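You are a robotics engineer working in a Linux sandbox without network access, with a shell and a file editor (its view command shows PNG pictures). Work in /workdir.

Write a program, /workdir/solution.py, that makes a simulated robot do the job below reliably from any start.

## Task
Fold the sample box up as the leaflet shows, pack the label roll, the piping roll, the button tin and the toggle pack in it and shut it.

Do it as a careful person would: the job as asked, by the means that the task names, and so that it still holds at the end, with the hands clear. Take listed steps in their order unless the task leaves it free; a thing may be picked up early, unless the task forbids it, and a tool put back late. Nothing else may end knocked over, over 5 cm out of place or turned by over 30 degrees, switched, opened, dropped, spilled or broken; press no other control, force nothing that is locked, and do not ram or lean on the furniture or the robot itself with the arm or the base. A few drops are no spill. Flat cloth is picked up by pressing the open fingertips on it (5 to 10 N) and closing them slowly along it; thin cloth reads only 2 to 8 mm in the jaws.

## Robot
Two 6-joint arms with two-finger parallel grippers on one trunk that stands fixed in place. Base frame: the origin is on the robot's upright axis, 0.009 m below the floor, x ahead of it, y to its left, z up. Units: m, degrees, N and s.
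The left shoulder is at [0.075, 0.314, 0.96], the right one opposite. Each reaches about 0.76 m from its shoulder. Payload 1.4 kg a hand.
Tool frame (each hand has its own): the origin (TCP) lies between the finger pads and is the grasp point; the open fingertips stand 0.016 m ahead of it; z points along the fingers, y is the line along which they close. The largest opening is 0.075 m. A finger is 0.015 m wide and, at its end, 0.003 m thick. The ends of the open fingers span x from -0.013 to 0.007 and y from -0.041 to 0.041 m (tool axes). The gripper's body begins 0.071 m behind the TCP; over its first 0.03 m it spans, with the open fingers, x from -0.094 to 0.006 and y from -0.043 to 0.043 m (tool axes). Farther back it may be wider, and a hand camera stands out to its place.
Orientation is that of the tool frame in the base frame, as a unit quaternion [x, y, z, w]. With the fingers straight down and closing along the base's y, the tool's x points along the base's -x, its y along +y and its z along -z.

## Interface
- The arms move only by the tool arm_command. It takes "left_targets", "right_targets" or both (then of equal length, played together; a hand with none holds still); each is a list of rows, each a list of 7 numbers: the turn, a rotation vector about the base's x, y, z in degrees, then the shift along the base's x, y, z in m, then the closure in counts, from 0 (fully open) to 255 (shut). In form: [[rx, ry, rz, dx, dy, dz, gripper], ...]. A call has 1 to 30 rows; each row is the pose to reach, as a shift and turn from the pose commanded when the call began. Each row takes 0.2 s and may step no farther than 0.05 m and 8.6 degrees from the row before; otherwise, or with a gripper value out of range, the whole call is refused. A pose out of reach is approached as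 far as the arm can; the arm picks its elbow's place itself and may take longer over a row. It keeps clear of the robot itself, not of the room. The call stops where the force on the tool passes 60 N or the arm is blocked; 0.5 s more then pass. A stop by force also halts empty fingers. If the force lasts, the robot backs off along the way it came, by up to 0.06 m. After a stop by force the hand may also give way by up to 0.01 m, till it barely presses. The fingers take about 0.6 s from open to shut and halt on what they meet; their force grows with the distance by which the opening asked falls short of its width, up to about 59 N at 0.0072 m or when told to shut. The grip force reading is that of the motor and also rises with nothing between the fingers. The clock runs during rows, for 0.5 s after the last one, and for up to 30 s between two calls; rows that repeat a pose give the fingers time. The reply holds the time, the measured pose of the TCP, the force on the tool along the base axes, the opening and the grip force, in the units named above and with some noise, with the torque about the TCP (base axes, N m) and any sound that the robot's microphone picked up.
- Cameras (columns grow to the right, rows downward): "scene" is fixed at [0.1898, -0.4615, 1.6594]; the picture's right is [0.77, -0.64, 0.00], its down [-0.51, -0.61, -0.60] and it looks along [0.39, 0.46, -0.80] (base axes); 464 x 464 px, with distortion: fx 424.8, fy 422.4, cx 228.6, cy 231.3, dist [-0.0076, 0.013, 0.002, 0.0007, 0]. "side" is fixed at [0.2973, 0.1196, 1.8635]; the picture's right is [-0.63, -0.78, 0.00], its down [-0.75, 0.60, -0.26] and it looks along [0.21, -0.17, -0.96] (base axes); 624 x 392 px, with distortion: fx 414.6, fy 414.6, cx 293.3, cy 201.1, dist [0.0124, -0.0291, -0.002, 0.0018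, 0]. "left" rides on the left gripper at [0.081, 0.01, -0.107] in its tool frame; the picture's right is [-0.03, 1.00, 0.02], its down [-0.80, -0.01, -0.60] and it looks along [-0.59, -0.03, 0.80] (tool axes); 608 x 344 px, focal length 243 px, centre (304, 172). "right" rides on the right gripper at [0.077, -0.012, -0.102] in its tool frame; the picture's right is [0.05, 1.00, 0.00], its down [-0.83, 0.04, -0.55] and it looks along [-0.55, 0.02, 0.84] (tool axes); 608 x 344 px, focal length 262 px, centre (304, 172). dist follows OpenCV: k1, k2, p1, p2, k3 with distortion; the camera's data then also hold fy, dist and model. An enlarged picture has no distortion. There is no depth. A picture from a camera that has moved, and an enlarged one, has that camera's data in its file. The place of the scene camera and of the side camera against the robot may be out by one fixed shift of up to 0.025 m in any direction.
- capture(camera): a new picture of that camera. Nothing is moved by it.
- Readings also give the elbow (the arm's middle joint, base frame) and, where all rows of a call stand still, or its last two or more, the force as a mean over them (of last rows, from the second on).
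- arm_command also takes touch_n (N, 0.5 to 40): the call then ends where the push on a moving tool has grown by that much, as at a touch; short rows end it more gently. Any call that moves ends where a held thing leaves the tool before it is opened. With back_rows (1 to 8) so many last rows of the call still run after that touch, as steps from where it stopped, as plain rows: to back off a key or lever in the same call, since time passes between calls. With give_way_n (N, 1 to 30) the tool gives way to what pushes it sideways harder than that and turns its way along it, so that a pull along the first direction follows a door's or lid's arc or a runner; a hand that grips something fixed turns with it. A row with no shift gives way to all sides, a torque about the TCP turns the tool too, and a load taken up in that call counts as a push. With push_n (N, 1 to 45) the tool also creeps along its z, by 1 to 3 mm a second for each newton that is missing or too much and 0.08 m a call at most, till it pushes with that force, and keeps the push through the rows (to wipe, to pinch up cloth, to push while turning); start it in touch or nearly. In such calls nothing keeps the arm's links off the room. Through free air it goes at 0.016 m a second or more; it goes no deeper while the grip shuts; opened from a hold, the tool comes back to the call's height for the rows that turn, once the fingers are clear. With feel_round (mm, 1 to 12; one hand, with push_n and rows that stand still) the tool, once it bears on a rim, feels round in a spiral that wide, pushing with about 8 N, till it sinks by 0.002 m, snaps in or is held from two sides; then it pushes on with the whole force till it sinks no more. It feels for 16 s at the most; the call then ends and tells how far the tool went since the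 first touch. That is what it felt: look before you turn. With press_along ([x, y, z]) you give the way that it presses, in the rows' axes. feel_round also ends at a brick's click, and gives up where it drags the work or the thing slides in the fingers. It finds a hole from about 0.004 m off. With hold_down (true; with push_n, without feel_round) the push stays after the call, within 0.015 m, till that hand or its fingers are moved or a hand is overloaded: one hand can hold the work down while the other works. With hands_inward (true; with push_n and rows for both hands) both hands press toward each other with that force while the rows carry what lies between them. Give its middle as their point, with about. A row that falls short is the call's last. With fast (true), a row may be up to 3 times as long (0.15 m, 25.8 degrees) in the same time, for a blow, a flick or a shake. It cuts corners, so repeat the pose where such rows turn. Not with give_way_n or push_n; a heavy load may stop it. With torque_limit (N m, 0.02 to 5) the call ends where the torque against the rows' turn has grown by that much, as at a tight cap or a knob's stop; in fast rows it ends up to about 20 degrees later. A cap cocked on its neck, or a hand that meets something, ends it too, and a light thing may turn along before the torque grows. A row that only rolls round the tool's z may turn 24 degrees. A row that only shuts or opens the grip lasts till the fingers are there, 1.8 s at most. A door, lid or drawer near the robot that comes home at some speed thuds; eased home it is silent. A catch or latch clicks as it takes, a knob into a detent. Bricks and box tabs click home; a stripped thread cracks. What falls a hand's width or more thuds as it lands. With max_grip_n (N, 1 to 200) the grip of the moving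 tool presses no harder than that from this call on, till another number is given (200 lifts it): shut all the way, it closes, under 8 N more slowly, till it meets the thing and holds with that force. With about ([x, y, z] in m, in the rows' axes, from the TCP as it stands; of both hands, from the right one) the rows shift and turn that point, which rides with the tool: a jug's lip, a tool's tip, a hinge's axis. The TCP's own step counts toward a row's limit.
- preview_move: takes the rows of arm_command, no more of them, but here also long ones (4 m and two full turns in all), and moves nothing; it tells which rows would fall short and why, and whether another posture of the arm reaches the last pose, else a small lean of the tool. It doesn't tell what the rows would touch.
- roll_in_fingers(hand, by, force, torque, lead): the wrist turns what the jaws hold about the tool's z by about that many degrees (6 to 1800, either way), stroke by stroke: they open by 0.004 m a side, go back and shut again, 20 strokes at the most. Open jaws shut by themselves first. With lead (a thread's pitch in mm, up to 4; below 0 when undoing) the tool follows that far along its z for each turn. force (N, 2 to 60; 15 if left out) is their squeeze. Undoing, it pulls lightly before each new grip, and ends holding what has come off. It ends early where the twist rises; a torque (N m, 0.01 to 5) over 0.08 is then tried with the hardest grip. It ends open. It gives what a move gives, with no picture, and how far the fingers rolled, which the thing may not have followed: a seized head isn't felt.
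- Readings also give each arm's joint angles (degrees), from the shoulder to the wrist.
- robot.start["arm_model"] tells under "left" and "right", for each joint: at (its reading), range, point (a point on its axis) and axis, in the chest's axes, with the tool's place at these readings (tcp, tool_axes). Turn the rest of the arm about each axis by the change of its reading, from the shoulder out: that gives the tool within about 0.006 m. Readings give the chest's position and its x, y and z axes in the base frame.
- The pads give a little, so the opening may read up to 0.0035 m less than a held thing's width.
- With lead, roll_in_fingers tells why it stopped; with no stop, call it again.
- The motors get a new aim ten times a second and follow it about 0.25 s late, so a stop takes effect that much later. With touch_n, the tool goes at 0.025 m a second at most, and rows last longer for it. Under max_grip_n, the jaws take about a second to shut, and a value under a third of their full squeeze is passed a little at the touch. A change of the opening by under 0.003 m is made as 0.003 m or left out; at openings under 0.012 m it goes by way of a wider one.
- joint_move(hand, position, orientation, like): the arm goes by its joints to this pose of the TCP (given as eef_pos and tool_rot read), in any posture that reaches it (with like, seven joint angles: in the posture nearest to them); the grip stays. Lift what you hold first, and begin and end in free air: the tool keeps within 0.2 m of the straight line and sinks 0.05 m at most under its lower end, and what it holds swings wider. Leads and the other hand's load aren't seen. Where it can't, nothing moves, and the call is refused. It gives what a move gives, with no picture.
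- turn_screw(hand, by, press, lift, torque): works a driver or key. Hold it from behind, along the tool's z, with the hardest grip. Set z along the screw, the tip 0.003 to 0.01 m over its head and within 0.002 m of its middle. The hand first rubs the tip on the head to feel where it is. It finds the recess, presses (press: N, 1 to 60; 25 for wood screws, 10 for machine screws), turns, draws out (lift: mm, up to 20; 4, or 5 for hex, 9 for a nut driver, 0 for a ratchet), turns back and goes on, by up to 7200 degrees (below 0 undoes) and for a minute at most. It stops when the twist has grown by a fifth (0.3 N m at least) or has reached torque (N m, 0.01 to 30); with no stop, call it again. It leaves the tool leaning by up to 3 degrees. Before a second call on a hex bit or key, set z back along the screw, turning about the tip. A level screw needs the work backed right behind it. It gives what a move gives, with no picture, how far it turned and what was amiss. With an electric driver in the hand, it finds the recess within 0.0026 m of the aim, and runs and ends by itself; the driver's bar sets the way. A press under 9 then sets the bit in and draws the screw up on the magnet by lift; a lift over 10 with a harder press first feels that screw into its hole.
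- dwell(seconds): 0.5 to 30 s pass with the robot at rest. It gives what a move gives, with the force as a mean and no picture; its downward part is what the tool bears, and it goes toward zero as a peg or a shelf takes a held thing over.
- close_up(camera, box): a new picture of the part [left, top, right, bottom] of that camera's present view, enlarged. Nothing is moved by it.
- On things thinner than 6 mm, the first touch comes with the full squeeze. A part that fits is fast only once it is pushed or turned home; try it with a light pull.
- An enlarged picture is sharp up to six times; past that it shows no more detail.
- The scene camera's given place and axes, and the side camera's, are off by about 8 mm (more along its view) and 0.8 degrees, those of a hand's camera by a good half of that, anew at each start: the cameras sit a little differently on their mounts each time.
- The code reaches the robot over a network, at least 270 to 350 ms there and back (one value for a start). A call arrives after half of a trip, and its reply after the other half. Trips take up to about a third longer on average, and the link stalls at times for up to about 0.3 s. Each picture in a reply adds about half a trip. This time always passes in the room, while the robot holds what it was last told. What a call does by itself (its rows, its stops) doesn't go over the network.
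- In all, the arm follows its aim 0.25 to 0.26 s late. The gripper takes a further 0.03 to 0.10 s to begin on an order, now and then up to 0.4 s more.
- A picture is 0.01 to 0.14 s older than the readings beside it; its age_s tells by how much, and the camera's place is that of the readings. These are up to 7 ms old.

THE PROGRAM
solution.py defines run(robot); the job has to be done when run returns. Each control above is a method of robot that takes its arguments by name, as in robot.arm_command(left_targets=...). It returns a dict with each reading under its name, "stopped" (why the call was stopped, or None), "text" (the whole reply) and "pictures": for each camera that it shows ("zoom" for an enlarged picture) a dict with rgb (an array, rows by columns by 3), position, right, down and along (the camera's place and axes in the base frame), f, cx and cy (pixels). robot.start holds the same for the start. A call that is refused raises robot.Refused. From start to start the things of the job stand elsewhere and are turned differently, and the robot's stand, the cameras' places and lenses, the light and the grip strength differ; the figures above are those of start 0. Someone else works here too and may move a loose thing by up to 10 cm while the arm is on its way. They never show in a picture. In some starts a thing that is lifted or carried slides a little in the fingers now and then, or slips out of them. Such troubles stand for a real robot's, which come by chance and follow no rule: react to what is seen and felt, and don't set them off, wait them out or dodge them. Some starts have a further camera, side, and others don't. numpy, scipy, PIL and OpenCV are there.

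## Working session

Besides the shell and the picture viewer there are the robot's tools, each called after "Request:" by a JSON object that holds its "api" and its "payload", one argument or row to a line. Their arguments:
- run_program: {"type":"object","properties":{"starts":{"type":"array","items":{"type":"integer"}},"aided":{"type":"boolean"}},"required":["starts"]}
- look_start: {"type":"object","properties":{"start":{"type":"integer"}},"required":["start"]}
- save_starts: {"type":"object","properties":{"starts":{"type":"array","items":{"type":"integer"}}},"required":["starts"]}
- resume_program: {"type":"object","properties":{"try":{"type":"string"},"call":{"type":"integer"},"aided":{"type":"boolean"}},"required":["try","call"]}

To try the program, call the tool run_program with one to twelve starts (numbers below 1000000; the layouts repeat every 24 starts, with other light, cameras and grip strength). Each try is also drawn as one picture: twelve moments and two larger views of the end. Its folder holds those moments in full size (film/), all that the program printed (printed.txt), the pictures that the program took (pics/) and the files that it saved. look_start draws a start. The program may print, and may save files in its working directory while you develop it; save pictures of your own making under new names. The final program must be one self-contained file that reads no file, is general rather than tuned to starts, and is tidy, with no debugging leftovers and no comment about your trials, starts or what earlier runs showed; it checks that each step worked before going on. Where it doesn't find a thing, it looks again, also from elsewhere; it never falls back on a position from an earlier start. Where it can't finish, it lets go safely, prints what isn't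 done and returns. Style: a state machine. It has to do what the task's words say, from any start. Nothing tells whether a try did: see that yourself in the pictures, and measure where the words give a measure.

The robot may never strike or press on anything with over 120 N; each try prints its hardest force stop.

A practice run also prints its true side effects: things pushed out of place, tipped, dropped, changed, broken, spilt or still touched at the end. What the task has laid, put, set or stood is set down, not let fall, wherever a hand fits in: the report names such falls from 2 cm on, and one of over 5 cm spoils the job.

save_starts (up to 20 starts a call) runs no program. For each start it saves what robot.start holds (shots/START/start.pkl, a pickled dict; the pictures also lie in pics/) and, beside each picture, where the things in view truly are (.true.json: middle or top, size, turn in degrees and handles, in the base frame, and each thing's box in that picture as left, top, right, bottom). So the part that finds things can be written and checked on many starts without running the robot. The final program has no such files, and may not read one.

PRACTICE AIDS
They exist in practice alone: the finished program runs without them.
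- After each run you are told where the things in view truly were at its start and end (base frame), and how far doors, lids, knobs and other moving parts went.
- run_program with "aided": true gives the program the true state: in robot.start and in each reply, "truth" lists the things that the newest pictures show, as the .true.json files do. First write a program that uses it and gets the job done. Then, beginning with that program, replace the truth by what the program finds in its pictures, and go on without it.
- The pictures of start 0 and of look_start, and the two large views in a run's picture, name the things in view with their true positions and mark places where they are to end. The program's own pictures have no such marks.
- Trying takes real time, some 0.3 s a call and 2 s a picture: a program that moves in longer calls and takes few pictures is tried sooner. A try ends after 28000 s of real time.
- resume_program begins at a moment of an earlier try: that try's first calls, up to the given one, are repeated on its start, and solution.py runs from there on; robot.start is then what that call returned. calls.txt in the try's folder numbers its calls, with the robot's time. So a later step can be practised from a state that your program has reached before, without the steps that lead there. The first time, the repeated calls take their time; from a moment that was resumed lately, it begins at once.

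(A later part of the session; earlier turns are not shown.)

Request:
{"api": "run_program", "payload": {
  "starts": [30,34,48,49,50,51,52,53],
  "aided": true
}}

```text
start 30: the program ran to its end; ended at 1654 s after 593 calls; force stops 0; side effects: none; picture: runs/118_start30/film.png
truly, at the start (base frame, m): sample box middle [0.48, -0.082, 0.746], turned -54.0 degrees; label roll middle [0.549, -0.304, 0.754]; sample box inside top [0.481, -0.081, 0.747], turned -54.0 degrees; piping roll middle [0.63, 0.17, 0.753]; button tin middle [0.373, 0.173, 0.753], turned 82.0 degrees; toggle pack middle [0.402, -0.308, 0.754], turned -110.0 degrees; sample box inner wall middle [0.36, -0.17, 0.746], turned to 0.0 degrees (shut 90.0, open 0.0); sample box wall top middle [0.381, -0.155, 0.746], turned to -0.0 degrees (shut 90.0, open 0.0); sample box front wall middle [0.403, -0.139, 0.746], turned to -0.0 degrees (shut 90.0, open 0.0); sample box right front ear middle [0.466, -0.229, 0.746], turned to -0.0 degrees (shut 90.0, open 0.0); sample box left side middle [0.415, 0.006, 0.746], turned to 0.0 degrees (shut 90.0, open 0.0); sample box left front ear middle [0.336, -0.051, 0.746], turned to -0.0 degrees (shut 90.0, open 0.0); sample box left back ear middle [0.492, 0.062, 0.746], turned to 0.0 degrees (shut 90.0, open 0.0); sample box right side middle [0.545, -0.171, 0.746], turned to 0.0 degrees (shut 90.0, open 0.0); sample box left lid wing middle [0.573, 0.109, 0.746], turned to 0.0 degrees (shut 90.0, open 0.0); sample box back wall middle [0.557, -0.026, 0.746], turned to -0.0 degrees (shut 90.0, open 0.0)
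truly, at the end (base frame, m): sample box middle [0.407, -0.055, 0.746], turned 0.0 degrees; label roll middle [0.372, -0.075, 0.757]; sample box inside top [0.407, -0.054, 0.747], turned 0.0 degrees; piping roll middle [0.441, -0.018, 0.756]; button tin middle [0.37, -0.02, 0.756], turned 14.0 degrees; toggle pack middle [0.443, -0.08, 0.757], turned -1.0 degrees; sample box left front ear middle [0.35, -0.124, 0.769], turned to 89.6 degrees (shut 90.0, open 0.0); sample box wall top middle [0.407, -0.124, 0.793], turned to 83.8 degrees (shut 90.0, open 0.0); sample box front wall middle [0.407, -0.127, 0.769], turned to 89.4 degrees (shut 90.0, open 0.0); sample box inner wall middle [0.407, -0.12, 0.77], turned to 95.3 degrees (shut 90.0, open 0.0); sample box lid flap middle [0.407, -0.116, 0.773], turned to 86.9 degrees (shut 90.0, open 0.0); sample box left side middle [0.32, -0.056, 0.769], turned to 89.9 degrees (shut 90.0, open 0.0); sample box left lid wing middle [0.327, -0.052, 0.775], turned to 97.2 degrees (shut 90.0, open 0.0); sample box lid middle [0.407, -0.048, 0.793], turned to 92.7 degrees (shut 90.0, open 0.0); sample box left back ear middle [0.346, 0.013, 0.769], turned to 89.4 degrees (shut 90.0, open 0.0); sample box back wall middle [0.406, 0.017, 0.769], turned to 87.3 degrees (shut 90.0, open 0.0)
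truly, parts that move: sample box inner wall turns from 90 (shut) to 0 (open) degrees: 0 at the start, 0 to 108.1 on the way, 95.3 at the end; sample box wall top turns from 90 (shut) to 0 (open) degrees: -0 at the start, -0 to 97.4 on the way, 83.8 at the end; sample box front wall turns from 90 (shut) to 0 (open) degrees: -0 at the start, -0 to 91.3 on the way, 89.4 at the end; sample box right front ear turns from 90 (shut) to 0 (open) degrees: -0 at the start, -0 to 149.5 on the way, 89.6 at the end; sample box left side turns from 90 (shut) to 0 (open) degrees: 0 at the start, 0 to 137.7 on the way, 89.9 at the end; sample box left front ear turns from 90 (shut) to 0 (open) degrees: -0 at the start, -6.6 to 149.2 on the way, 89.6 at the end; sample box left back ear turns from 90 (shut) to 0 (open) degrees: 0 at the start, -6.6 to 155.3 on the way, 89.4 at the end; sample box right side turns from 90 (shut) to 0 (open) degrees: 0 at the start, 0 to 139 on the way, 90.8 at the end

start 34: the program ran to its end; ended at 1735 s after 625 calls; force stops 0; side effects: none; picture: runs/118_start34/film.png
truly, at the start (base frame, m): sample box middle [0.397, 0.045, 0.732], turned -85.0 degrees; label roll middle [0.398, 0.234, 0.74]; sample box inside top [0.398, 0.045, 0.733], turned -85.0 degrees; piping roll middle [0.46, -0.33, 0.74]; button tin middle [0.245, 0.232, 0.74], turned 116.0 degrees; toggle pack middle [0.421, -0.2, 0.74], turned -164.0 degrees; sample box left front ear middle [0.29, 0.146, 0.732], turned to -0.0 degrees (shut 90.0, open 0.0); sample box right front ear middle [0.309, -0.073, 0.732], turned to -0.0 degrees (shut 90.0, open 0.0); sample box left side middle [0.387, 0.155, 0.732], turned to 0.0 degrees (shut 90.0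, open 0.0); sample box front wall middle [0.302, 0.036, 0.732], turned to -0.0 degrees (shut 90.0, open 0.0); sample box wall top middle [0.275, 0.034, 0.732], turned to -0.0 degrees (shut 90.0, open 0.0); sample box inner wall middle [0.249, 0.032, 0.732], turned to 0.0 degrees (shut 90.0, open 0.0); sample box right side middle [0.406, -0.065, 0.732], turned to 0.0 degrees (shut 90.0, open 0.0); sample box left back ear middle [0.481, 0.163, 0.732], turned to 0.0 degrees (shut 90.0, open 0.0); sample box back wall middle [0.492, 0.053, 0.732], turned to -0.0 degrees (shut 90.0, open 0.0); sample box right back ear middle [0.501, -0.056, 0.732], turned to 0.0 degrees (shut 90.0, open 0.0)
truly, at the end (base frame, m): sample box middle [0.393, -0.066, 0.732], turned -1.0 degrees; label roll middle [0.429, -0.044, 0.743]; piping roll middle [0.357, -0.086, 0.743]; button tin middle [0.356, -0.028, 0.743], turned 71.0 degrees; toggle pack middle [0.425, -0.095, 0.743], turned -3.0 degrees; sample box left front ear middle [0.334, -0.133, 0.755], turned to 89.6 degrees (shut 90.0, open 0.0); sample box wall top middle [0.391, -0.134, 0.779], turned to 85.9 degrees (shut 90.0, open 0.0); sample box front wall middle [0.391, -0.138, 0.755], turned to 89.4 degrees (shut 90.0, open 0.0); sample box inner wall middle [0.391, -0.13, 0.756], turned to 93.2 degrees (shut 90.0, open 0.0); sample box lid flap middle [0.391, -0.126, 0.76], turned to 87.0 degrees (shut 90.0, open 0.0); sample box left side middle [0.306, -0.064, 0.755], turned to 90.0 degrees (shut 90.0, open 0.0); sample box left lid wing middle [0.314, -0.06, 0.761], turned to 99.6 degrees (shut 90.0, open 0.0); sample box lid middle [0.393, -0.059, 0.779], turned to 92.6 degrees (shut 90.0, open 0.0); sample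 box right lid wing middle [0.472, -0.063, 0.761], turned to 98.9 degrees (shut 90.0, open 0.0); sample box right side middle [0.479, -0.068, 0.755], turned to 89.7 degrees (shut 90.0, open 0.0); sample box left back ear middle [0.334, 0.004, 0.755], turned to 89.4 degrees (shut 90.0, open 0.0)
truly, parts that move: sample box left front ear turns from 90 (shut) to 0 (open) degrees: -0 at the start, -13.8 to 148.4 on the way, 89.6 at the end; sample box right front ear turns from 90 (shut) to 0 (open) degrees: -0 at the start, -11.4 to 148.4 on the way, 89.6 at the end; sample box left side turns from 90 (shut) to 0 (open) degrees: 0 at the start, 0 to 141.1 on the way, 90 at the end; sample box front wall turns from 90 (shut) to 0 (open) degrees: -0 at the start, -0 to 91.4 on the way, 89.4 at the end; sample box wall top turns from 90 (shut) to 0 (open) degrees: -0 at the start, -0 to 98.3 on the way, 85.9 at the end; sample box inner wall turns from 90 (shut) to 0 (open) degrees: 0 at the start, 0 to 100.3 on the way, 93.2 at the end; sample box right side turns from 90 (shut) to 0 (open) degrees: 0 at the start, 0 to 140 on the way, 89.7 at the end; sample box left back ear turns from 90 (shut) to 0 (open) degrees: 0 at the start, -13.8 to 154.9 on the way, 89.4 at the end

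start 48: the program ran to its end; ended at 1113 s after 493 calls; force stops 0; side effects: none; picture: runs/118_start48/film.png
truly, at the start (base frame, m): sample box middle [0.462, 0.105, 0.75], turned -63.0 degrees; label roll middle [0.498, -0.111, 0.759]; sample box inside top [0.464, 0.106, 0.752], turned -63.0 degrees; piping roll middle [0.482, -0.208, 0.759]; button tin middle [0.45, 0.304, 0.759], turned 62.0 degrees; toggle pack middle [0.584, 0.346, 0.76], turned -33.0 degrees; sample box left front ear middle [0.326, 0.159, 0.75], turned to -0.0 degrees (shut 90.0, open 0.0); sample box left side middle [0.413, 0.203, 0.75], turned to 0.0 degrees (shut 90.0, open 0.0); sample box left back ear middle [0.497, 0.246, 0.75], turned to 0.0 degrees (shut 90.0, open 0.0); sample box front wall middle [0.377, 0.062, 0.75], turned to -0.0 degrees (shut 90.0, open 0.0); sample box wall top middle [0.353, 0.05, 0.75], turned to -0.0 degrees (shut 90.0, open 0.0); sample box inner wall middle [0.33, 0.038, 0.75], turned to -0.0 degrees (shut 90.0, open 0.0); sample box back wall middle [0.547, 0.148, 0.75], turned to -0.0 degrees (shut 90.0, open 0.0); sample box left lid wing middle [0.586, 0.279, 0.75], turned to 0.0 degrees (shut 90.0, open 0.0); sample box right front ear middle [0.425, -0.037, 0.75], turned to -0.0 degrees (shut 90.0, open 0.0); sample box right side middle [0.512, 0.006, 0.75], turned to 0.0 degrees (shut 90.0, open 0.0)
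truly, at the end (base frame, m): sample box middle [0.406, 0.022, 0.75], turned -65.0 degrees; label roll middle [0.505, -0.401, 0.758]; sample box inside top [0.407, 0.022, 0.752], turned -65.0 degrees; piping roll middle [0.472, -0.307, 0.759]; toggle pack middle [0.522, 0.37, 0.76], turned 8.0 degrees; sample box back wall middle [0.492, 0.062, 0.75], turned to 0.0 degrees (shut 90.0, open 0.0); sample box right side middle [0.453, -0.078, 0.75], turned to 0.0 degrees (shut 90.0, open 0.0); sample box front wall middle [0.319, -0.019, 0.75], turned to 0.0 degrees (shut 90.0, open 0.0); sample box left side middle [0.359, 0.121, 0.75], turned to 0.0 degrees (shut 90.0, open 0.0); sample box right back ear middle [0.538, -0.037, 0.75], turned to 0.0 degrees (shut 90.0, open 0.0); sample box left back ear middle [0.444, 0.161, 0.75], turned to 0.1 degrees (shut 90.0, open 0.0); sample box wall top middle [0.295, -0.03, 0.75], turned to -0.0 degrees (shut 90.0, open 0.0); sample box right front ear middle [0.364, -0.119, 0.75], turned to 0.0 degrees (shut 90.0, open 0.0); sample box left front ear middle [0.271, 0.08, 0.75], turned to 0.1 degrees (shut 90.0, open 0.0); sample box inner wall middle [0.271, -0.042, 0.75], turned to -0.0 degrees (shut 90.0, open 0.0); sample box lid middle [0.573, 0.101, 0.75], turned to -0.0 degrees (shut 90.0, open 0.0)
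truly, parts that move: sample box left front ear turns from 90 (shut) to 0 (open) degrees: -0 at the start, -0 to 0.1 on the way, 0.1 at the end; sample box left side turns from 90 (shut) to 0 (open) degrees: 0 at the start, 0 to 0.1 on the way, 0 at the end; sample box left back ear turns from 90 (shut) to 0 (open) degrees: 0 at the start, 0 to 0.1 on the way, 0.1 at the end; sample box front wall turns from 90 (shut) to 0 (open) degrees: -0 at the start, -0 to 0.1 on the way, 0 at the end; sample box wall top turns from 90 (shut) to 0 (open) degrees: -0 at the start, -0 to -0 on the way, -0 at the end; sample box inner wall turns from 90 (shut) to 0 (open) degrees: -0 at the start, -0 to -0 on the way, -0 at the end; sample box back wall turns from 90 (shut) to 0 (open) degrees: -0 at the start, -0 to -0 on the way, 0 at the end; sample box left lid wing turns from 90 (shut) to 0 (open) degrees: 0 at the start, 0 to 0 on the way, 0 at the end

start 49: the program ran to its end; ended at 1792 s after 647 calls; force stops 0; side effects: none; picture: runs/118_start49/film.png
truly, at the start (base frame, m): sample box middle [0.499, 0.02, 0.744], turned 130.0 degrees; label roll middle [0.508, -0.382, 0.753]; sample box inside top [0.498, 0.019, 0.746], turned 130.0 degrees; piping roll middle [0.294, 0.119, 0.752]; button tin middle [0.308, -0.298, 0.753], turned -124.0 degrees; toggle pack middle [0.474, 0.223, 0.753], turned 146.0 degrees; sample box lid flap middle [0.292, -0.154, 0.744], turned to 0.0 degrees (shut 90.0, open 0.0); sample box lid middle [0.358, -0.099, 0.744], turned to 0.0 degrees (shut 90.0, open 0.0); sample box right back ear middle [0.356, 0.043, 0.744], turned to 0.0 degrees (shut 90.0, open 0.0); sample box left lid wing middle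 [0.42, -0.177, 0.744], turned to 0.0 degrees (shut 90.0, open 0.0); sample box right lid wing middle [0.291, -0.025, 0.744], turned to 0.0 degrees (shut 90.0, open 0.0); sample box right side middle [0.428, 0.104, 0.744], turned to 0.0 degrees (shut 90.0, open 0.0); sample box back wall middle [0.427, -0.041, 0.744], turned to -0.0 degrees (shut 90.0, open 0.0); sample box left back ear middle [0.498, -0.125, 0.744], turned to 0.0 degrees (shut 90.0, open 0.0); sample box right front ear middle [0.503, 0.167, 0.744], turned to -0.0 degrees (shut 90.0, open 0.0); sample box front wall middle [0.572, 0.082, 0.744], turned to -0.0 degrees (shut 90.0, open 0.0)
truly, at the end (base frame, m): sample box middle [0.397, -0.056, 0.744], turned -1.0 degrees; label roll middle [0.36, -0.075, 0.756]; sample box inside top [0.397, -0.054, 0.746], turned -1.0 degrees; piping roll middle [0.429, -0.025, 0.755]; button tin middle [0.432, -0.077, 0.756], turned -37.0 degrees; toggle pack middle [0.361, -0.016, 0.756], turned 173.0 degrees; sample box left front ear middle [0.339, -0.124, 0.768], turned to 89.6 degrees (shut 90.0, open 0.0); sample box wall top middle [0.396, -0.124, 0.792], turned to 84.6 degrees (shut 90.0, open 0.0); sample box front wall middle [0.396, -0.128, 0.768], turned to 89.4 degrees (shut 90.0, open 0.0); sample box inner wall middle [0.396, -0.121, 0.769], turned to 94.4 degrees (shut 90.0, open 0.0); sample box lid flap middle [0.396, -0.116, 0.772], turned to 87.0 degrees (shut 90.0, open 0.0); sample box right front ear middle [0.453, -0.125, 0.768], turned to 89.6 degrees (shut 90.0, open 0.0); sample box left side middle [0.31, -0.055, 0.768], turned to 90.4 degrees (shut 90.0, open 0.0); sample box left lid wing middle [0.317, -0.051, 0.774], turned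 to 99.2 degrees (shut 90.0, open 0.0); sample box lid middle [0.397, -0.049, 0.791], turned to 92.6 degrees (shut 90.0, open 0.0); sample box left back ear middle [0.337, 0.013, 0.768], turned to 89.5 degrees (shut 90.0, open 0.0)
truly, parts that move: sample box lid flap turns from 90 (shut) to 0 (open) degrees: 0 at the start, 0 to 117.2 on the way, 87 at the end; sample box lid turns from 90 (shut) to 0 (open) degrees: 0 at the start, -0.1 to 92.6 on the way, 92.6 at the end; sample box right back ear turns from 90 (shut) to 0 (open) degrees: 0 at the start, -15.3 to 154.1 on the way, 89.5 at the end; sample box left lid wing turns from 90 (shut) to 0 (open) degrees: 0 at the start, 0 to 168.1 on the way, 99.2 at the end; sample box right lid wing turns from 90 (shut) to 0 (open) degrees: 0 at the start, 0 to 168.3 on the way, 99.2 at the end; sample box right side turns from 90 (shut) to 0 (open) degrees: 0 at the start, 0 to 141.8 on the way, 90.3 at the end; sample box back wall turns from 90 (shut) to 0 (open) degrees: -0 at the start, -0.9 to 90.6 on the way, 87.4 at the end; sample box left back ear turns from 90 (shut) to 0 (open) degrees: 0 at the start, -15.7 to 154 on the way, 89.5 at the end

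start 50: the program ran to its end; ended at 1711 s after 626 calls; force stops 0; side effects: none; picture: runs/118_start50/film.png
truly, at the start (base frame, m): sample box middle [0.395, -0.072, 0.741], turned -75.0 degrees; label roll middle [0.477, 0.178, 0.75]; sample box inside top [0.397, -0.071, 0.742], turned -75.0 degrees; piping roll middle [0.305, 0.258, 0.75]; button tin middle [0.242, -0.261, 0.749], turned 76.0 degrees; toggle pack middle [0.202, -0.356, 0.749], turned -4.0 degrees; sample box right front ear middle [0.33, -0.203, 0.741], turned to -0.0 degrees (shut 90.0, open 0.0); sample box right side middle [0.424, -0.178, 0.741], turned to 0.0 degrees (shut 90.0, open 0.0); sample box left side middle [0.367, 0.035, 0.741], turned to 0.0 degrees (shut 90.0, open 0.0); sample box left front ear middle [0.273, 0.01, 0.741], turned to -0.0 degrees (shut 90.0, open 0.0); sample box front wall middle [0.303, -0.096, 0.741], turned to -0.0 degrees (shut 90.0, open 0.0); sample box wall top middle [0.277, -0.103, 0.741], turned to -0.0 degrees (shut 90.0, open 0.0); sample box left back ear middle [0.459, 0.059, 0.741], turned to 0.0 degrees (shut 90.0, open 0.0); sample box inner wall middle [0.252, -0.11, 0.741], turned to 0.0 degrees (shut 90.0, open 0.0); sample box right back ear middle [0.515, -0.153, 0.741], turned to 0.0 degrees (shut 90.0, open 0.0); sample box back wall middle [0.487, -0.047, 0.741], turned to -0.0 degrees (shut 90.0, open 0.0)
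truly, at the end (base frame, m): sample box middle [0.4, -0.064, 0.741], turned -2.0 degrees; sample box inside top [0.4, -0.063, 0.742], turned -2.0 degrees; piping roll middle [0.365, -0.028, 0.753]; button tin middle [0.363, -0.085, 0.752], turned 90.0 degrees; toggle pack middle [0.433, -0.091, 0.752], turned 178.0 degrees; sample box left front ear middle [0.34, -0.131, 0.765], turned to 89.6 degrees (shut 90.0, open 0.0); sample box wall top middle [0.398, -0.133, 0.788], turned to 86.1 degrees (shut 90.0, open 0.0); sample box front wall middle [0.398, -0.136, 0.765], turned to 89.4 degrees (shut 90.0, open 0.0); sample box inner wall middle [0.398, -0.129, 0.765], turned to 93.0 degrees (shut 90.0, open 0.0); sample box lid flap middle [0.398, -0.125, 0.769], turned to 87.0 degrees (shut 90.0, open 0.0); sample box right front ear middle [0.455, -0.135, 0.765], turned to 89.6 degrees (shut 90.0, open 0.0); leaflet middle [0.595, -0.503, 0.872], turned -102.0 degrees; sample box left side middle [0.313, -0.061, 0.765], turned to 89.6 degrees (shut 90.0, open 0.0); sample box left lid wing middle [0.321, -0.057, 0.771], turned to 99.3 degrees (shut 90.0, open 0.0); sample box lid middle [0.4, -0.057, 0.788], turned to 92.6 degrees (shut 90.0, open 0.0); sample box left back ear middle [0.342, 0.006, 0.765], turned to 89.4 degrees (shut 90.0, open 0.0)
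truly, parts that move: sample box right front ear turns from 90 (shut) to 0 (open) degrees: -0 at the start, -14.6 to 148.6 on the way, 89.6 at the end; sample box right side turns from 90 (shut) to 0 (open) degrees: 0 at the start, 0 to 141.5 on the way, 89 at the end; sample box left side turns from 90 (shut) to 0 (open) degrees: 0 at the start, 0 to 135.6 on the way, 89.6 at the end; sample box left front ear turns from 90 (shut) to 0 (open) degrees: -0 at the start, -2.5 to 149.2 on the way, 89.6 at the end; sample box front wall turns from 90 (shut) to 0 (open) degrees: -0 at the start, -0 to 91.4 on the way, 89.4 at the end; sample box wall top turns from 90 (shut) to 0 (open) degrees: -0 at the start, -0 to 97.9 on the way, 86.1 at the end; sample box left back ear turns from 90 (shut) to 0 (open) degrees: 0 at the start, -2.5 to 154.6 on the way, 89.4 at the end; sample box inner wall turns from 90 (shut) to 0 (open) degrees: 0 at the start, 0 to 109 on the way, 93 at the end

start 51: the program ran to its end; ended at 1682 s after 599 calls; force stops 0; side effects: none; picture: runs/118_start51/film.png
truly, at the start (base frame, m): sample box middle [0.417, -0.001, 0.735], turned 137.0 degrees; label roll middle [0.392, 0.244, 0.743]; sample box inside top [0.416, -0.002, 0.737], turned 137.0 degrees; piping roll middle [0.238, 0.158, 0.743]; button tin middle [0.611, -0.267, 0.744], turned -94.0 degrees; toggle pack middle [0.538, -0.157, 0.744], turned 81.0 degrees; sample box right side middle [0.337, 0.075, 0.735], turned to 0.0 degrees (shut 90.0, open 0.0); sample box right front ear middle [0.404, 0.145, 0.735], turned to -0.0 degrees (shut 90.0, open 0.0); sample box right back ear middle [0.272, 0.006, 0.735], turned to 0.0 degrees (shut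 90.0, open 0.0); sample box front wall middle [0.483, 0.068, 0.735], turned to -0.0 degrees (shut 90.0, open 0.0); sample box back wall middle [0.352, -0.07, 0.735], turned to -0.0 degrees (shut 90.0, open 0.0); sample box wall top middle [0.501, 0.088, 0.735], turned to -0.0 degrees (shut 90.0, open 0.0); sample box right lid wing middle [0.215, -0.069, 0.735], turned to 0.0 degrees (shut 90.0, open 0.0); sample box inner wall middle [0.52, 0.107, 0.735], turned to 0.0 degrees (shut 90.0, open 0.0); sample box lid middle [0.29, -0.136, 0.735], turned to 0.0 degrees (shut 90.0, open 0.0); sample box left side middle [0.497, -0.077, 0.735], turned to 0.0 degrees (shut 90.0, open 0.0)
truly, at the end (base frame, m): sample box middle [0.395, -0.051, 0.735], turned 0.0 degrees; label roll middle [0.424, -0.019, 0.746]; sample box inside top [0.395, -0.049, 0.737], turned 0.0 degrees; piping roll middle [0.352, -0.017, 0.746]; button tin middle [0.362, -0.068, 0.747], turned -8.0 degrees; toggle pack middle [0.427, -0.074, 0.747], turned 178.0 degrees; sample box left front ear middle [0.338, -0.12, 0.759], turned to 89.6 degrees (shut 90.0, open 0.0); sample box wall top middle [0.396, -0.12, 0.782], turned to 87.0 degrees (shut 90.0, open 0.0); sample box front wall middle [0.396, -0.123, 0.759], turned to 89.4 degrees (shut 90.0, open 0.0); sample box inner wall middle [0.396, -0.116, 0.759], turned to 92.2 degrees (shut 90.0, open 0.0); sample box lid flap middle [0.396, -0.111, 0.758], turned to 85.2 degrees (shut 90.0, open 0.0); sample box right front ear middle [0.453, -0.119, 0.759], turned to 89.6 degrees (shut 90.0, open 0.0); sample box left side middle [0.309, -0.052, 0.759], turned to 89.6 degrees (shut 90.0, open 0.0); sample box left lid wing middle [0.316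, -0.047, 0.762], turned to 99.2 degrees (shut 90.0, open 0.0); sample box lid middle [0.395, -0.044, 0.78], turned to 94.5 degrees (shut 90.0, open 0.0); sample box left back ear middle [0.335, 0.017, 0.759], turned to 89.9 degrees (shut 90.0, open 0.0)
truly, parts that move: sample box right side turns from 90 (shut) to 0 (open) degrees: 0 at the start, 0 to 142.9 on the way, 89.7 at the end; sample box right front ear turns from 90 (shut) to 0 (open) degrees: -0 at the start, -19 to 149.4 on the way, 89.6 at the end; sample box right back ear turns from 90 (shut) to 0 (open) degrees: 0 at the start, -19 to 153 on the way, 89.6 at the end; sample box front wall turns from 90 (shut) to 0 (open) degrees: -0 at the start, -0 to 91.4 on the way, 89.4 at the end; sample box back wall turns from 90 (shut) to 0 (open) degrees: -0 at the start, -0.9 to 90.6 on the way, 87.5 at the end; sample box wall top turns from 90 (shut) to 0 (open) degrees: -0 at the start, -0 to 97.7 on the way, 87 at the end; sample box right lid wing turns from 90 (shut) to 0 (open) degrees: 0 at the start, 0 to 167.6 on the way, 98.6 at the end; sample box inner wall turns from 90 (shut) to 0 (open) degrees: 0 at the start, 0 to 100.2 on the way, 92.2 at the end

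start 52: the program ran to its end; ended at 1748 s after 624 calls; force stops 0; side effects: none; picture: runs/118_start52/film.png
truly, at the start (base frame, m): sample box middle [0.449, 0.05, 0.732], turned -105.0 degrees; label roll middle [0.387, -0.375, 0.741]; sample box inside top [0.451, 0.049, 0.734], turned -105.0 degrees; piping roll middle [0.368, -0.205, 0.741]; button tin middle [0.266, 0.217, 0.741], turned 17.0 degrees; toggle pack middle [0.411, 0.26, 0.741], turned 160.0 degrees; sample box left front ear middle [0.383, 0.181, 0.732], turned to -0.0 degrees (shut 90.0, open 0.0); sample box left side middle [0.477, 0.156, 0.732], turned to 0.0 degrees (shut 90.0, open 0.0); sample box front wall middle [0.357, 0.074, 0.732], turned to -0.0 degrees (shut 90.0, open 0.0); sample box wall top middle [0.331, 0.081, 0.732], turned to -0.0 degrees (shut 90.0, open 0.0); sample box right side middle [0.421, -0.057, 0.732], turned to 0.0 degrees (shut 90.0, open 0.0); sample box inner wall middle [0.305, 0.088, 0.732], turned to 0.0 degrees (shut 90.0, open 0.0); sample box right front ear middle [0.326, -0.031, 0.732], turned to -0.0 degrees (shut 90.0, open 0.0); sample box right back ear middle [0.512, -0.081, 0.732], turned to 0.0 degrees (shut 90.0, open 0.0); sample box left back ear middle [0.569, 0.132, 0.732], turned to 0.0 degrees (shut 90.0, open 0.0); sample box back wall middle [0.541, 0.025, 0.732], turned to -0.0 degrees (shut 90.0, open 0.0)
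truly, at the end (base frame, m): sample box middle [0.392, -0.039, 0.732], turned 3.0 degrees; label roll middle [0.357, -0.063, 0.744]; sample box inside top [0.392, -0.037, 0.734], turned 3.0 degrees; piping roll middle [0.431, -0.057, 0.744]; button tin middle [0.426, 0.0, 0.744], turned 11.0 degrees; toggle pack middle [0.357, -0.006, 0.744], turned 179.0 degrees; sample box left front ear middle [0.338, -0.11, 0.756], turned to 89.6 degrees (shut 90.0, open 0.0); sample box wall top middle [0.396, -0.107, 0.78], turned to 85.2 degrees (shut 90.0, open 0.0); sample box front wall middle [0.396, -0.11, 0.756], turned to 89.4 degrees (shut 90.0, open 0.0); sample box inner wall middle [0.395, -0.103, 0.757], turned to 93.9 degrees (shut 90.0, open 0.0); sample box lid flap middle [0.395, -0.099, 0.754], turned to 84.4 degrees (shut 90.0, open 0.0); sample box right front ear middle [0.452, -0.104, 0.756], turned to 89.6 degrees (shut 90.0, open 0.0); sample box left side middle [0.306, -0.043, 0.756], turned to 90.0 degrees (shut 90.0, open 0.0); sample box left lid wing middle [0.313, -0.038, 0.759], turned to 100.2 degrees (shut 90.0, open 0.0); sample box lid middle [0.392, -0.032, 0.776], turned to 95.3 degrees (shut 90.0, open 0.0); sample box left back ear middle [0.329, 0.027, 0.756], turned to 89.4 degrees (shut 90.0, open 0.0)
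truly, parts that move: sample box left front ear turns from 90 (shut) to 0 (open) degrees: -0 at the start, -6.2 to 150 on the way, 89.6 at the end; sample box left side turns from 90 (shut) to 0 (open) degrees: 0 at the start, 0 to 137.5 on the way, 90 at the end; sample box front wall turns from 90 (shut) to 0 (open) degrees: -0 at the start, -0 to 91 on the way, 89.4 at the end; sample box wall top turns from 90 (shut) to 0 (open) degrees: -0 at the start, -0 to 97.7 on the way, 85.2 at the end; sample box right side turns from 90 (shut) to 0 (open) degrees: 0 at the start, 0 to 142.2 on the way, 90.7 at the end; sample box inner wall turns from 90 (shut) to 0 (open) degrees: 0 at the start, 0 to 109.8 on the way, 93.9 at the end; sample box right front ear turns from 90 (shut) to 0 (open) degrees: -0 at the start, -17.1 to 150.4 on the way, 89.6 at the end; sample box right back ear turns from 90 (shut) to 0 (open) degrees: 0 at the start, -17.1 to 152.9 on the way, 89.5 at the end

start 53: the program ran to its end; ended at 1737 s after 655 calls; force stops 0; side effects: trim toggles broken; picture: runs/118_start53/film.png
truly, at the start (base frame, m): sample box middle [0.415, -0.014, 0.74], turned -107.0 degrees; label roll middle [0.584, 0.181, 0.749]; sample box inside top [0.417, -0.014, 0.742], turned -107.0 degrees; piping roll middle [0.396, -0.407, 0.748]; button tin middle [0.453, 0.201, 0.749], turned -133.0 degrees; toggle pack middle [0.341, -0.236, 0.749], turned -10.0 degrees; sample box right front ear middle [0.29, -0.091, 0.74], turned to -0.0 degrees (shut 90.0, open 0.0); sample box right side middle [0.383, -0.119, 0.74], turned to 0.0 degrees (shut 90.0, open 0.0); sample box front wall middle [0.324, 0.013, 0.74], turned to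 -0.0 degrees (shut 90.0, open 0.0); sample box wall top middle [0.298, 0.021, 0.74], turned to -0.0 degrees (shut 90.0, open 0.0); sample box inner wall middle [0.273, 0.029, 0.74], turned to 0.0 degrees (shut 90.0, open 0.0); sample box right back ear middle [0.474, -0.146, 0.74], turned to 0.0 degrees (shut 90.0, open 0.0); sample box back wall middle [0.506, -0.041, 0.74], turned to -0.0 degrees (shut 90.0, open 0.0); sample box left front ear middle [0.353, 0.119, 0.74], turned to -0.0 degrees (shut 90.0, open 0.0); sample box right lid wing middle [0.567, -0.163, 0.74], turned to 0.0 degrees (shut 90.0, open 0.0); sample box left side middle [0.447, 0.092, 0.74], turned to 0.0 degrees (shut 90.0, open 0.0)
truly, at the end (base frame, m): sample box middle [0.388, -0.048, 0.74], turned -1.0 degrees; label roll middle [0.416, -0.012, 0.752]; sample box inside top [0.388, -0.046, 0.742], turned -1.0 degrees; piping roll middle [0.354, -0.066, 0.751]; button tin middle [0.354, -0.01, 0.752], turned 151.0 degrees; toggle pack middle [0.42, -0.072, 0.752], turned 178.0 degrees; sample box left front ear middle [0.33, -0.115, 0.764], turned to 89.6 degrees (shut 90.0, open 0.0); sample box wall top middle [0.387, -0.116, 0.788], turned to 84.7 degrees (shut 90.0, open 0.0); sample box front wall middle [0.387, -0.119, 0.764], turned to 89.4 degrees (shut 90.0, open 0.0); sample box inner wall middle [0.387, -0.112, 0.765], turned to 94.4 degrees (shut 90.0, open 0.0); sample box lid flap middle [0.387, -0.108, 0.766], turned to 86.2 degrees (shut 90.0, open 0.0); sample box right front ear middle [0.445, -0.117, 0.764], turned to 89.6 degrees (shut 90.0, open 0.0); sample box left side middle [0.301, -0.047, 0.764], turned to 89.9 degrees (shut 90.0, open 0.0); sample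 box left lid wing middle [0.308, -0.042, 0.769], turned to 97.9 degrees (shut 90.0, open 0.0); sample box lid middle [0.388, -0.041, 0.786], turned to 93.4 degrees (shut 90.0, open 0.0); sample box left back ear middle [0.329, 0.022, 0.764], turned to 89.4 degrees (shut 90.0, open 0.0)
truly, parts that move: sample box right front ear turns from 90 (shut) to 0 (open) degrees: -0 at the start, -16 to 150.7 on the way, 89.6 at the end; sample box right side turns from 90 (shut) to 0 (open) degrees: 0 at the start, 0 to 141.8 on the way, 89.7 at the end; sample box front wall turns from 90 (shut) to 0 (open) degrees: -0 at the start, -0 to 91.3 on the way, 89.4 at the end; sample box wall top turns from 90 (shut) to 0 (open) degrees: -0 at the start, -0 to 98 on the way, 84.7 at the end; sample box inner wall turns from 90 (shut) to 0 (open) degrees: 0 at the start, 0 to 109.3 on the way, 94.4 at the end; sample box right back ear turns from 90 (shut) to 0 (open) degrees: 0 at the start, -15.9 to 152.6 on the way, 89.4 at the end; sample box back wall turns from 90 (shut) to 0 (open) degrees: -0 at the start, -0.7 to 90.6 on the way, 87.4 at the end; sample box left front ear turns from 90 (shut) to 0 (open) degrees: -0 at the start, -10.4 to 149 on the way, 89.6 at the end
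```

```bash
cd /workdir && ./sm 118
```

```text
118_start30 |survey@0 |clear_table@26 |sides@60 r:ls8 -0 15 33 57 r:rs16 -0 17 34 58 |ears@133 miss147 |front@200 stop246 |wings@264 l:rw8 -0 18 40 l:lw8 -0 16 41 |flap@342 l:f8 -0 18 41 |raise_back@377 |pack@420 |shut@536 miss549 |None@585 t1636
118_start34 |survey@0 |clear_table@26 |sides@89 r:rs16 -0 14 33 52 l:ls8 -0 15 34 58 |ears@163 |front@230 stop281 |wings@294 l:rw0 0 17 41 l:lw0 0 10 20 45 miss374 |flap@374 l:f8 -0 17 41 |raise_back@409 miss429 |pack@452 |shut@566 miss579 |None@617 t1718
118_start48 |survey@0 miss22 miss24 |clear_table@26 |sides@95 miss103 miss103 miss113 miss113 miss123 miss123 miss133 miss133 miss143 miss143 miss153 miss153 miss163 miss163 miss173 miss173 miss183 miss183 miss193 miss193 miss203 miss203 miss213 miss213 miss223 miss223 miss233 miss233 miss243 miss243 miss253 miss253 miss263 miss263 miss273 miss273 miss283 miss283 miss293 miss303 miss313 miss323 t1113
118_start49 |survey@0 |clear_table@26 |sides@84 r:ls8 -0 16 33 48 r:rs16 -0 19 37 58 |ears@176 |front@243 stop275 |wings@307 l:rw0 0 18 43 l:lw0 0 21 48 |flap@385 l:f8 0 20 36 |raise_back@420 |pack@463 |shut@591 miss604 |None@639 t1774
118_start50 |survey@0 |clear_table@26 stop60 |sides@102 r:rs8 -0 17 35 55 r:ls8 0 16 34 54 |ears@167 |front@236 |wings@297 l:rw0 -0 16 41 stop337 l:lw0 0 18 46 |flap@378 l:f8 -0 18 41 |raise_back@413 miss455 |pack@456 |shut@570 miss583 |None@618 t1694
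118_start51 |survey@0 |clear_table@26 |sides@83 r:rs8 -0 17 36 54 l:ls8 0 20 36 56 |ears@158 |front@225 stop275 stop279 |wings@292 l:rw0 0 22 45 l:lw0 -0 15 47 |flap@363 l:f8 -0 19 40 |raise_back@398 |pack@441 |shut@541 miss554 |None@591 t1665
118_start52 |survey@0 |clear_table@26 |sides@82 l:ls16 -0 18 28 43 r:rs16 -0 r:rs8 18 35 r:rs16 56 |ears@155 |front@222 stop268 |wings@286 l:rw0 0 19 44 91 l:lw0 0 19 37 91 |flap@378 l:f8 -0 19 40 |raise_back@413 miss456 |pack@456 |shut@566 miss579 |None@616 t1730
118_start53 |survey@0 |clear_table@26 |sides@94 l:ls16 -0 17 36 57 r:rs16 -0 17 36 59 |ears@167 stop224 |front@239 stop288 |wings@303 l:rw0 -0 20 43 miss346 70 l:lw0 0 22 47 miss388 miss388 miss388 !(box is not where it was) |flap@399 l:f8 -0 19 43 |raise_back@433 miss453 |pack@476 |shut@598 miss611 |None@647 t1721
```

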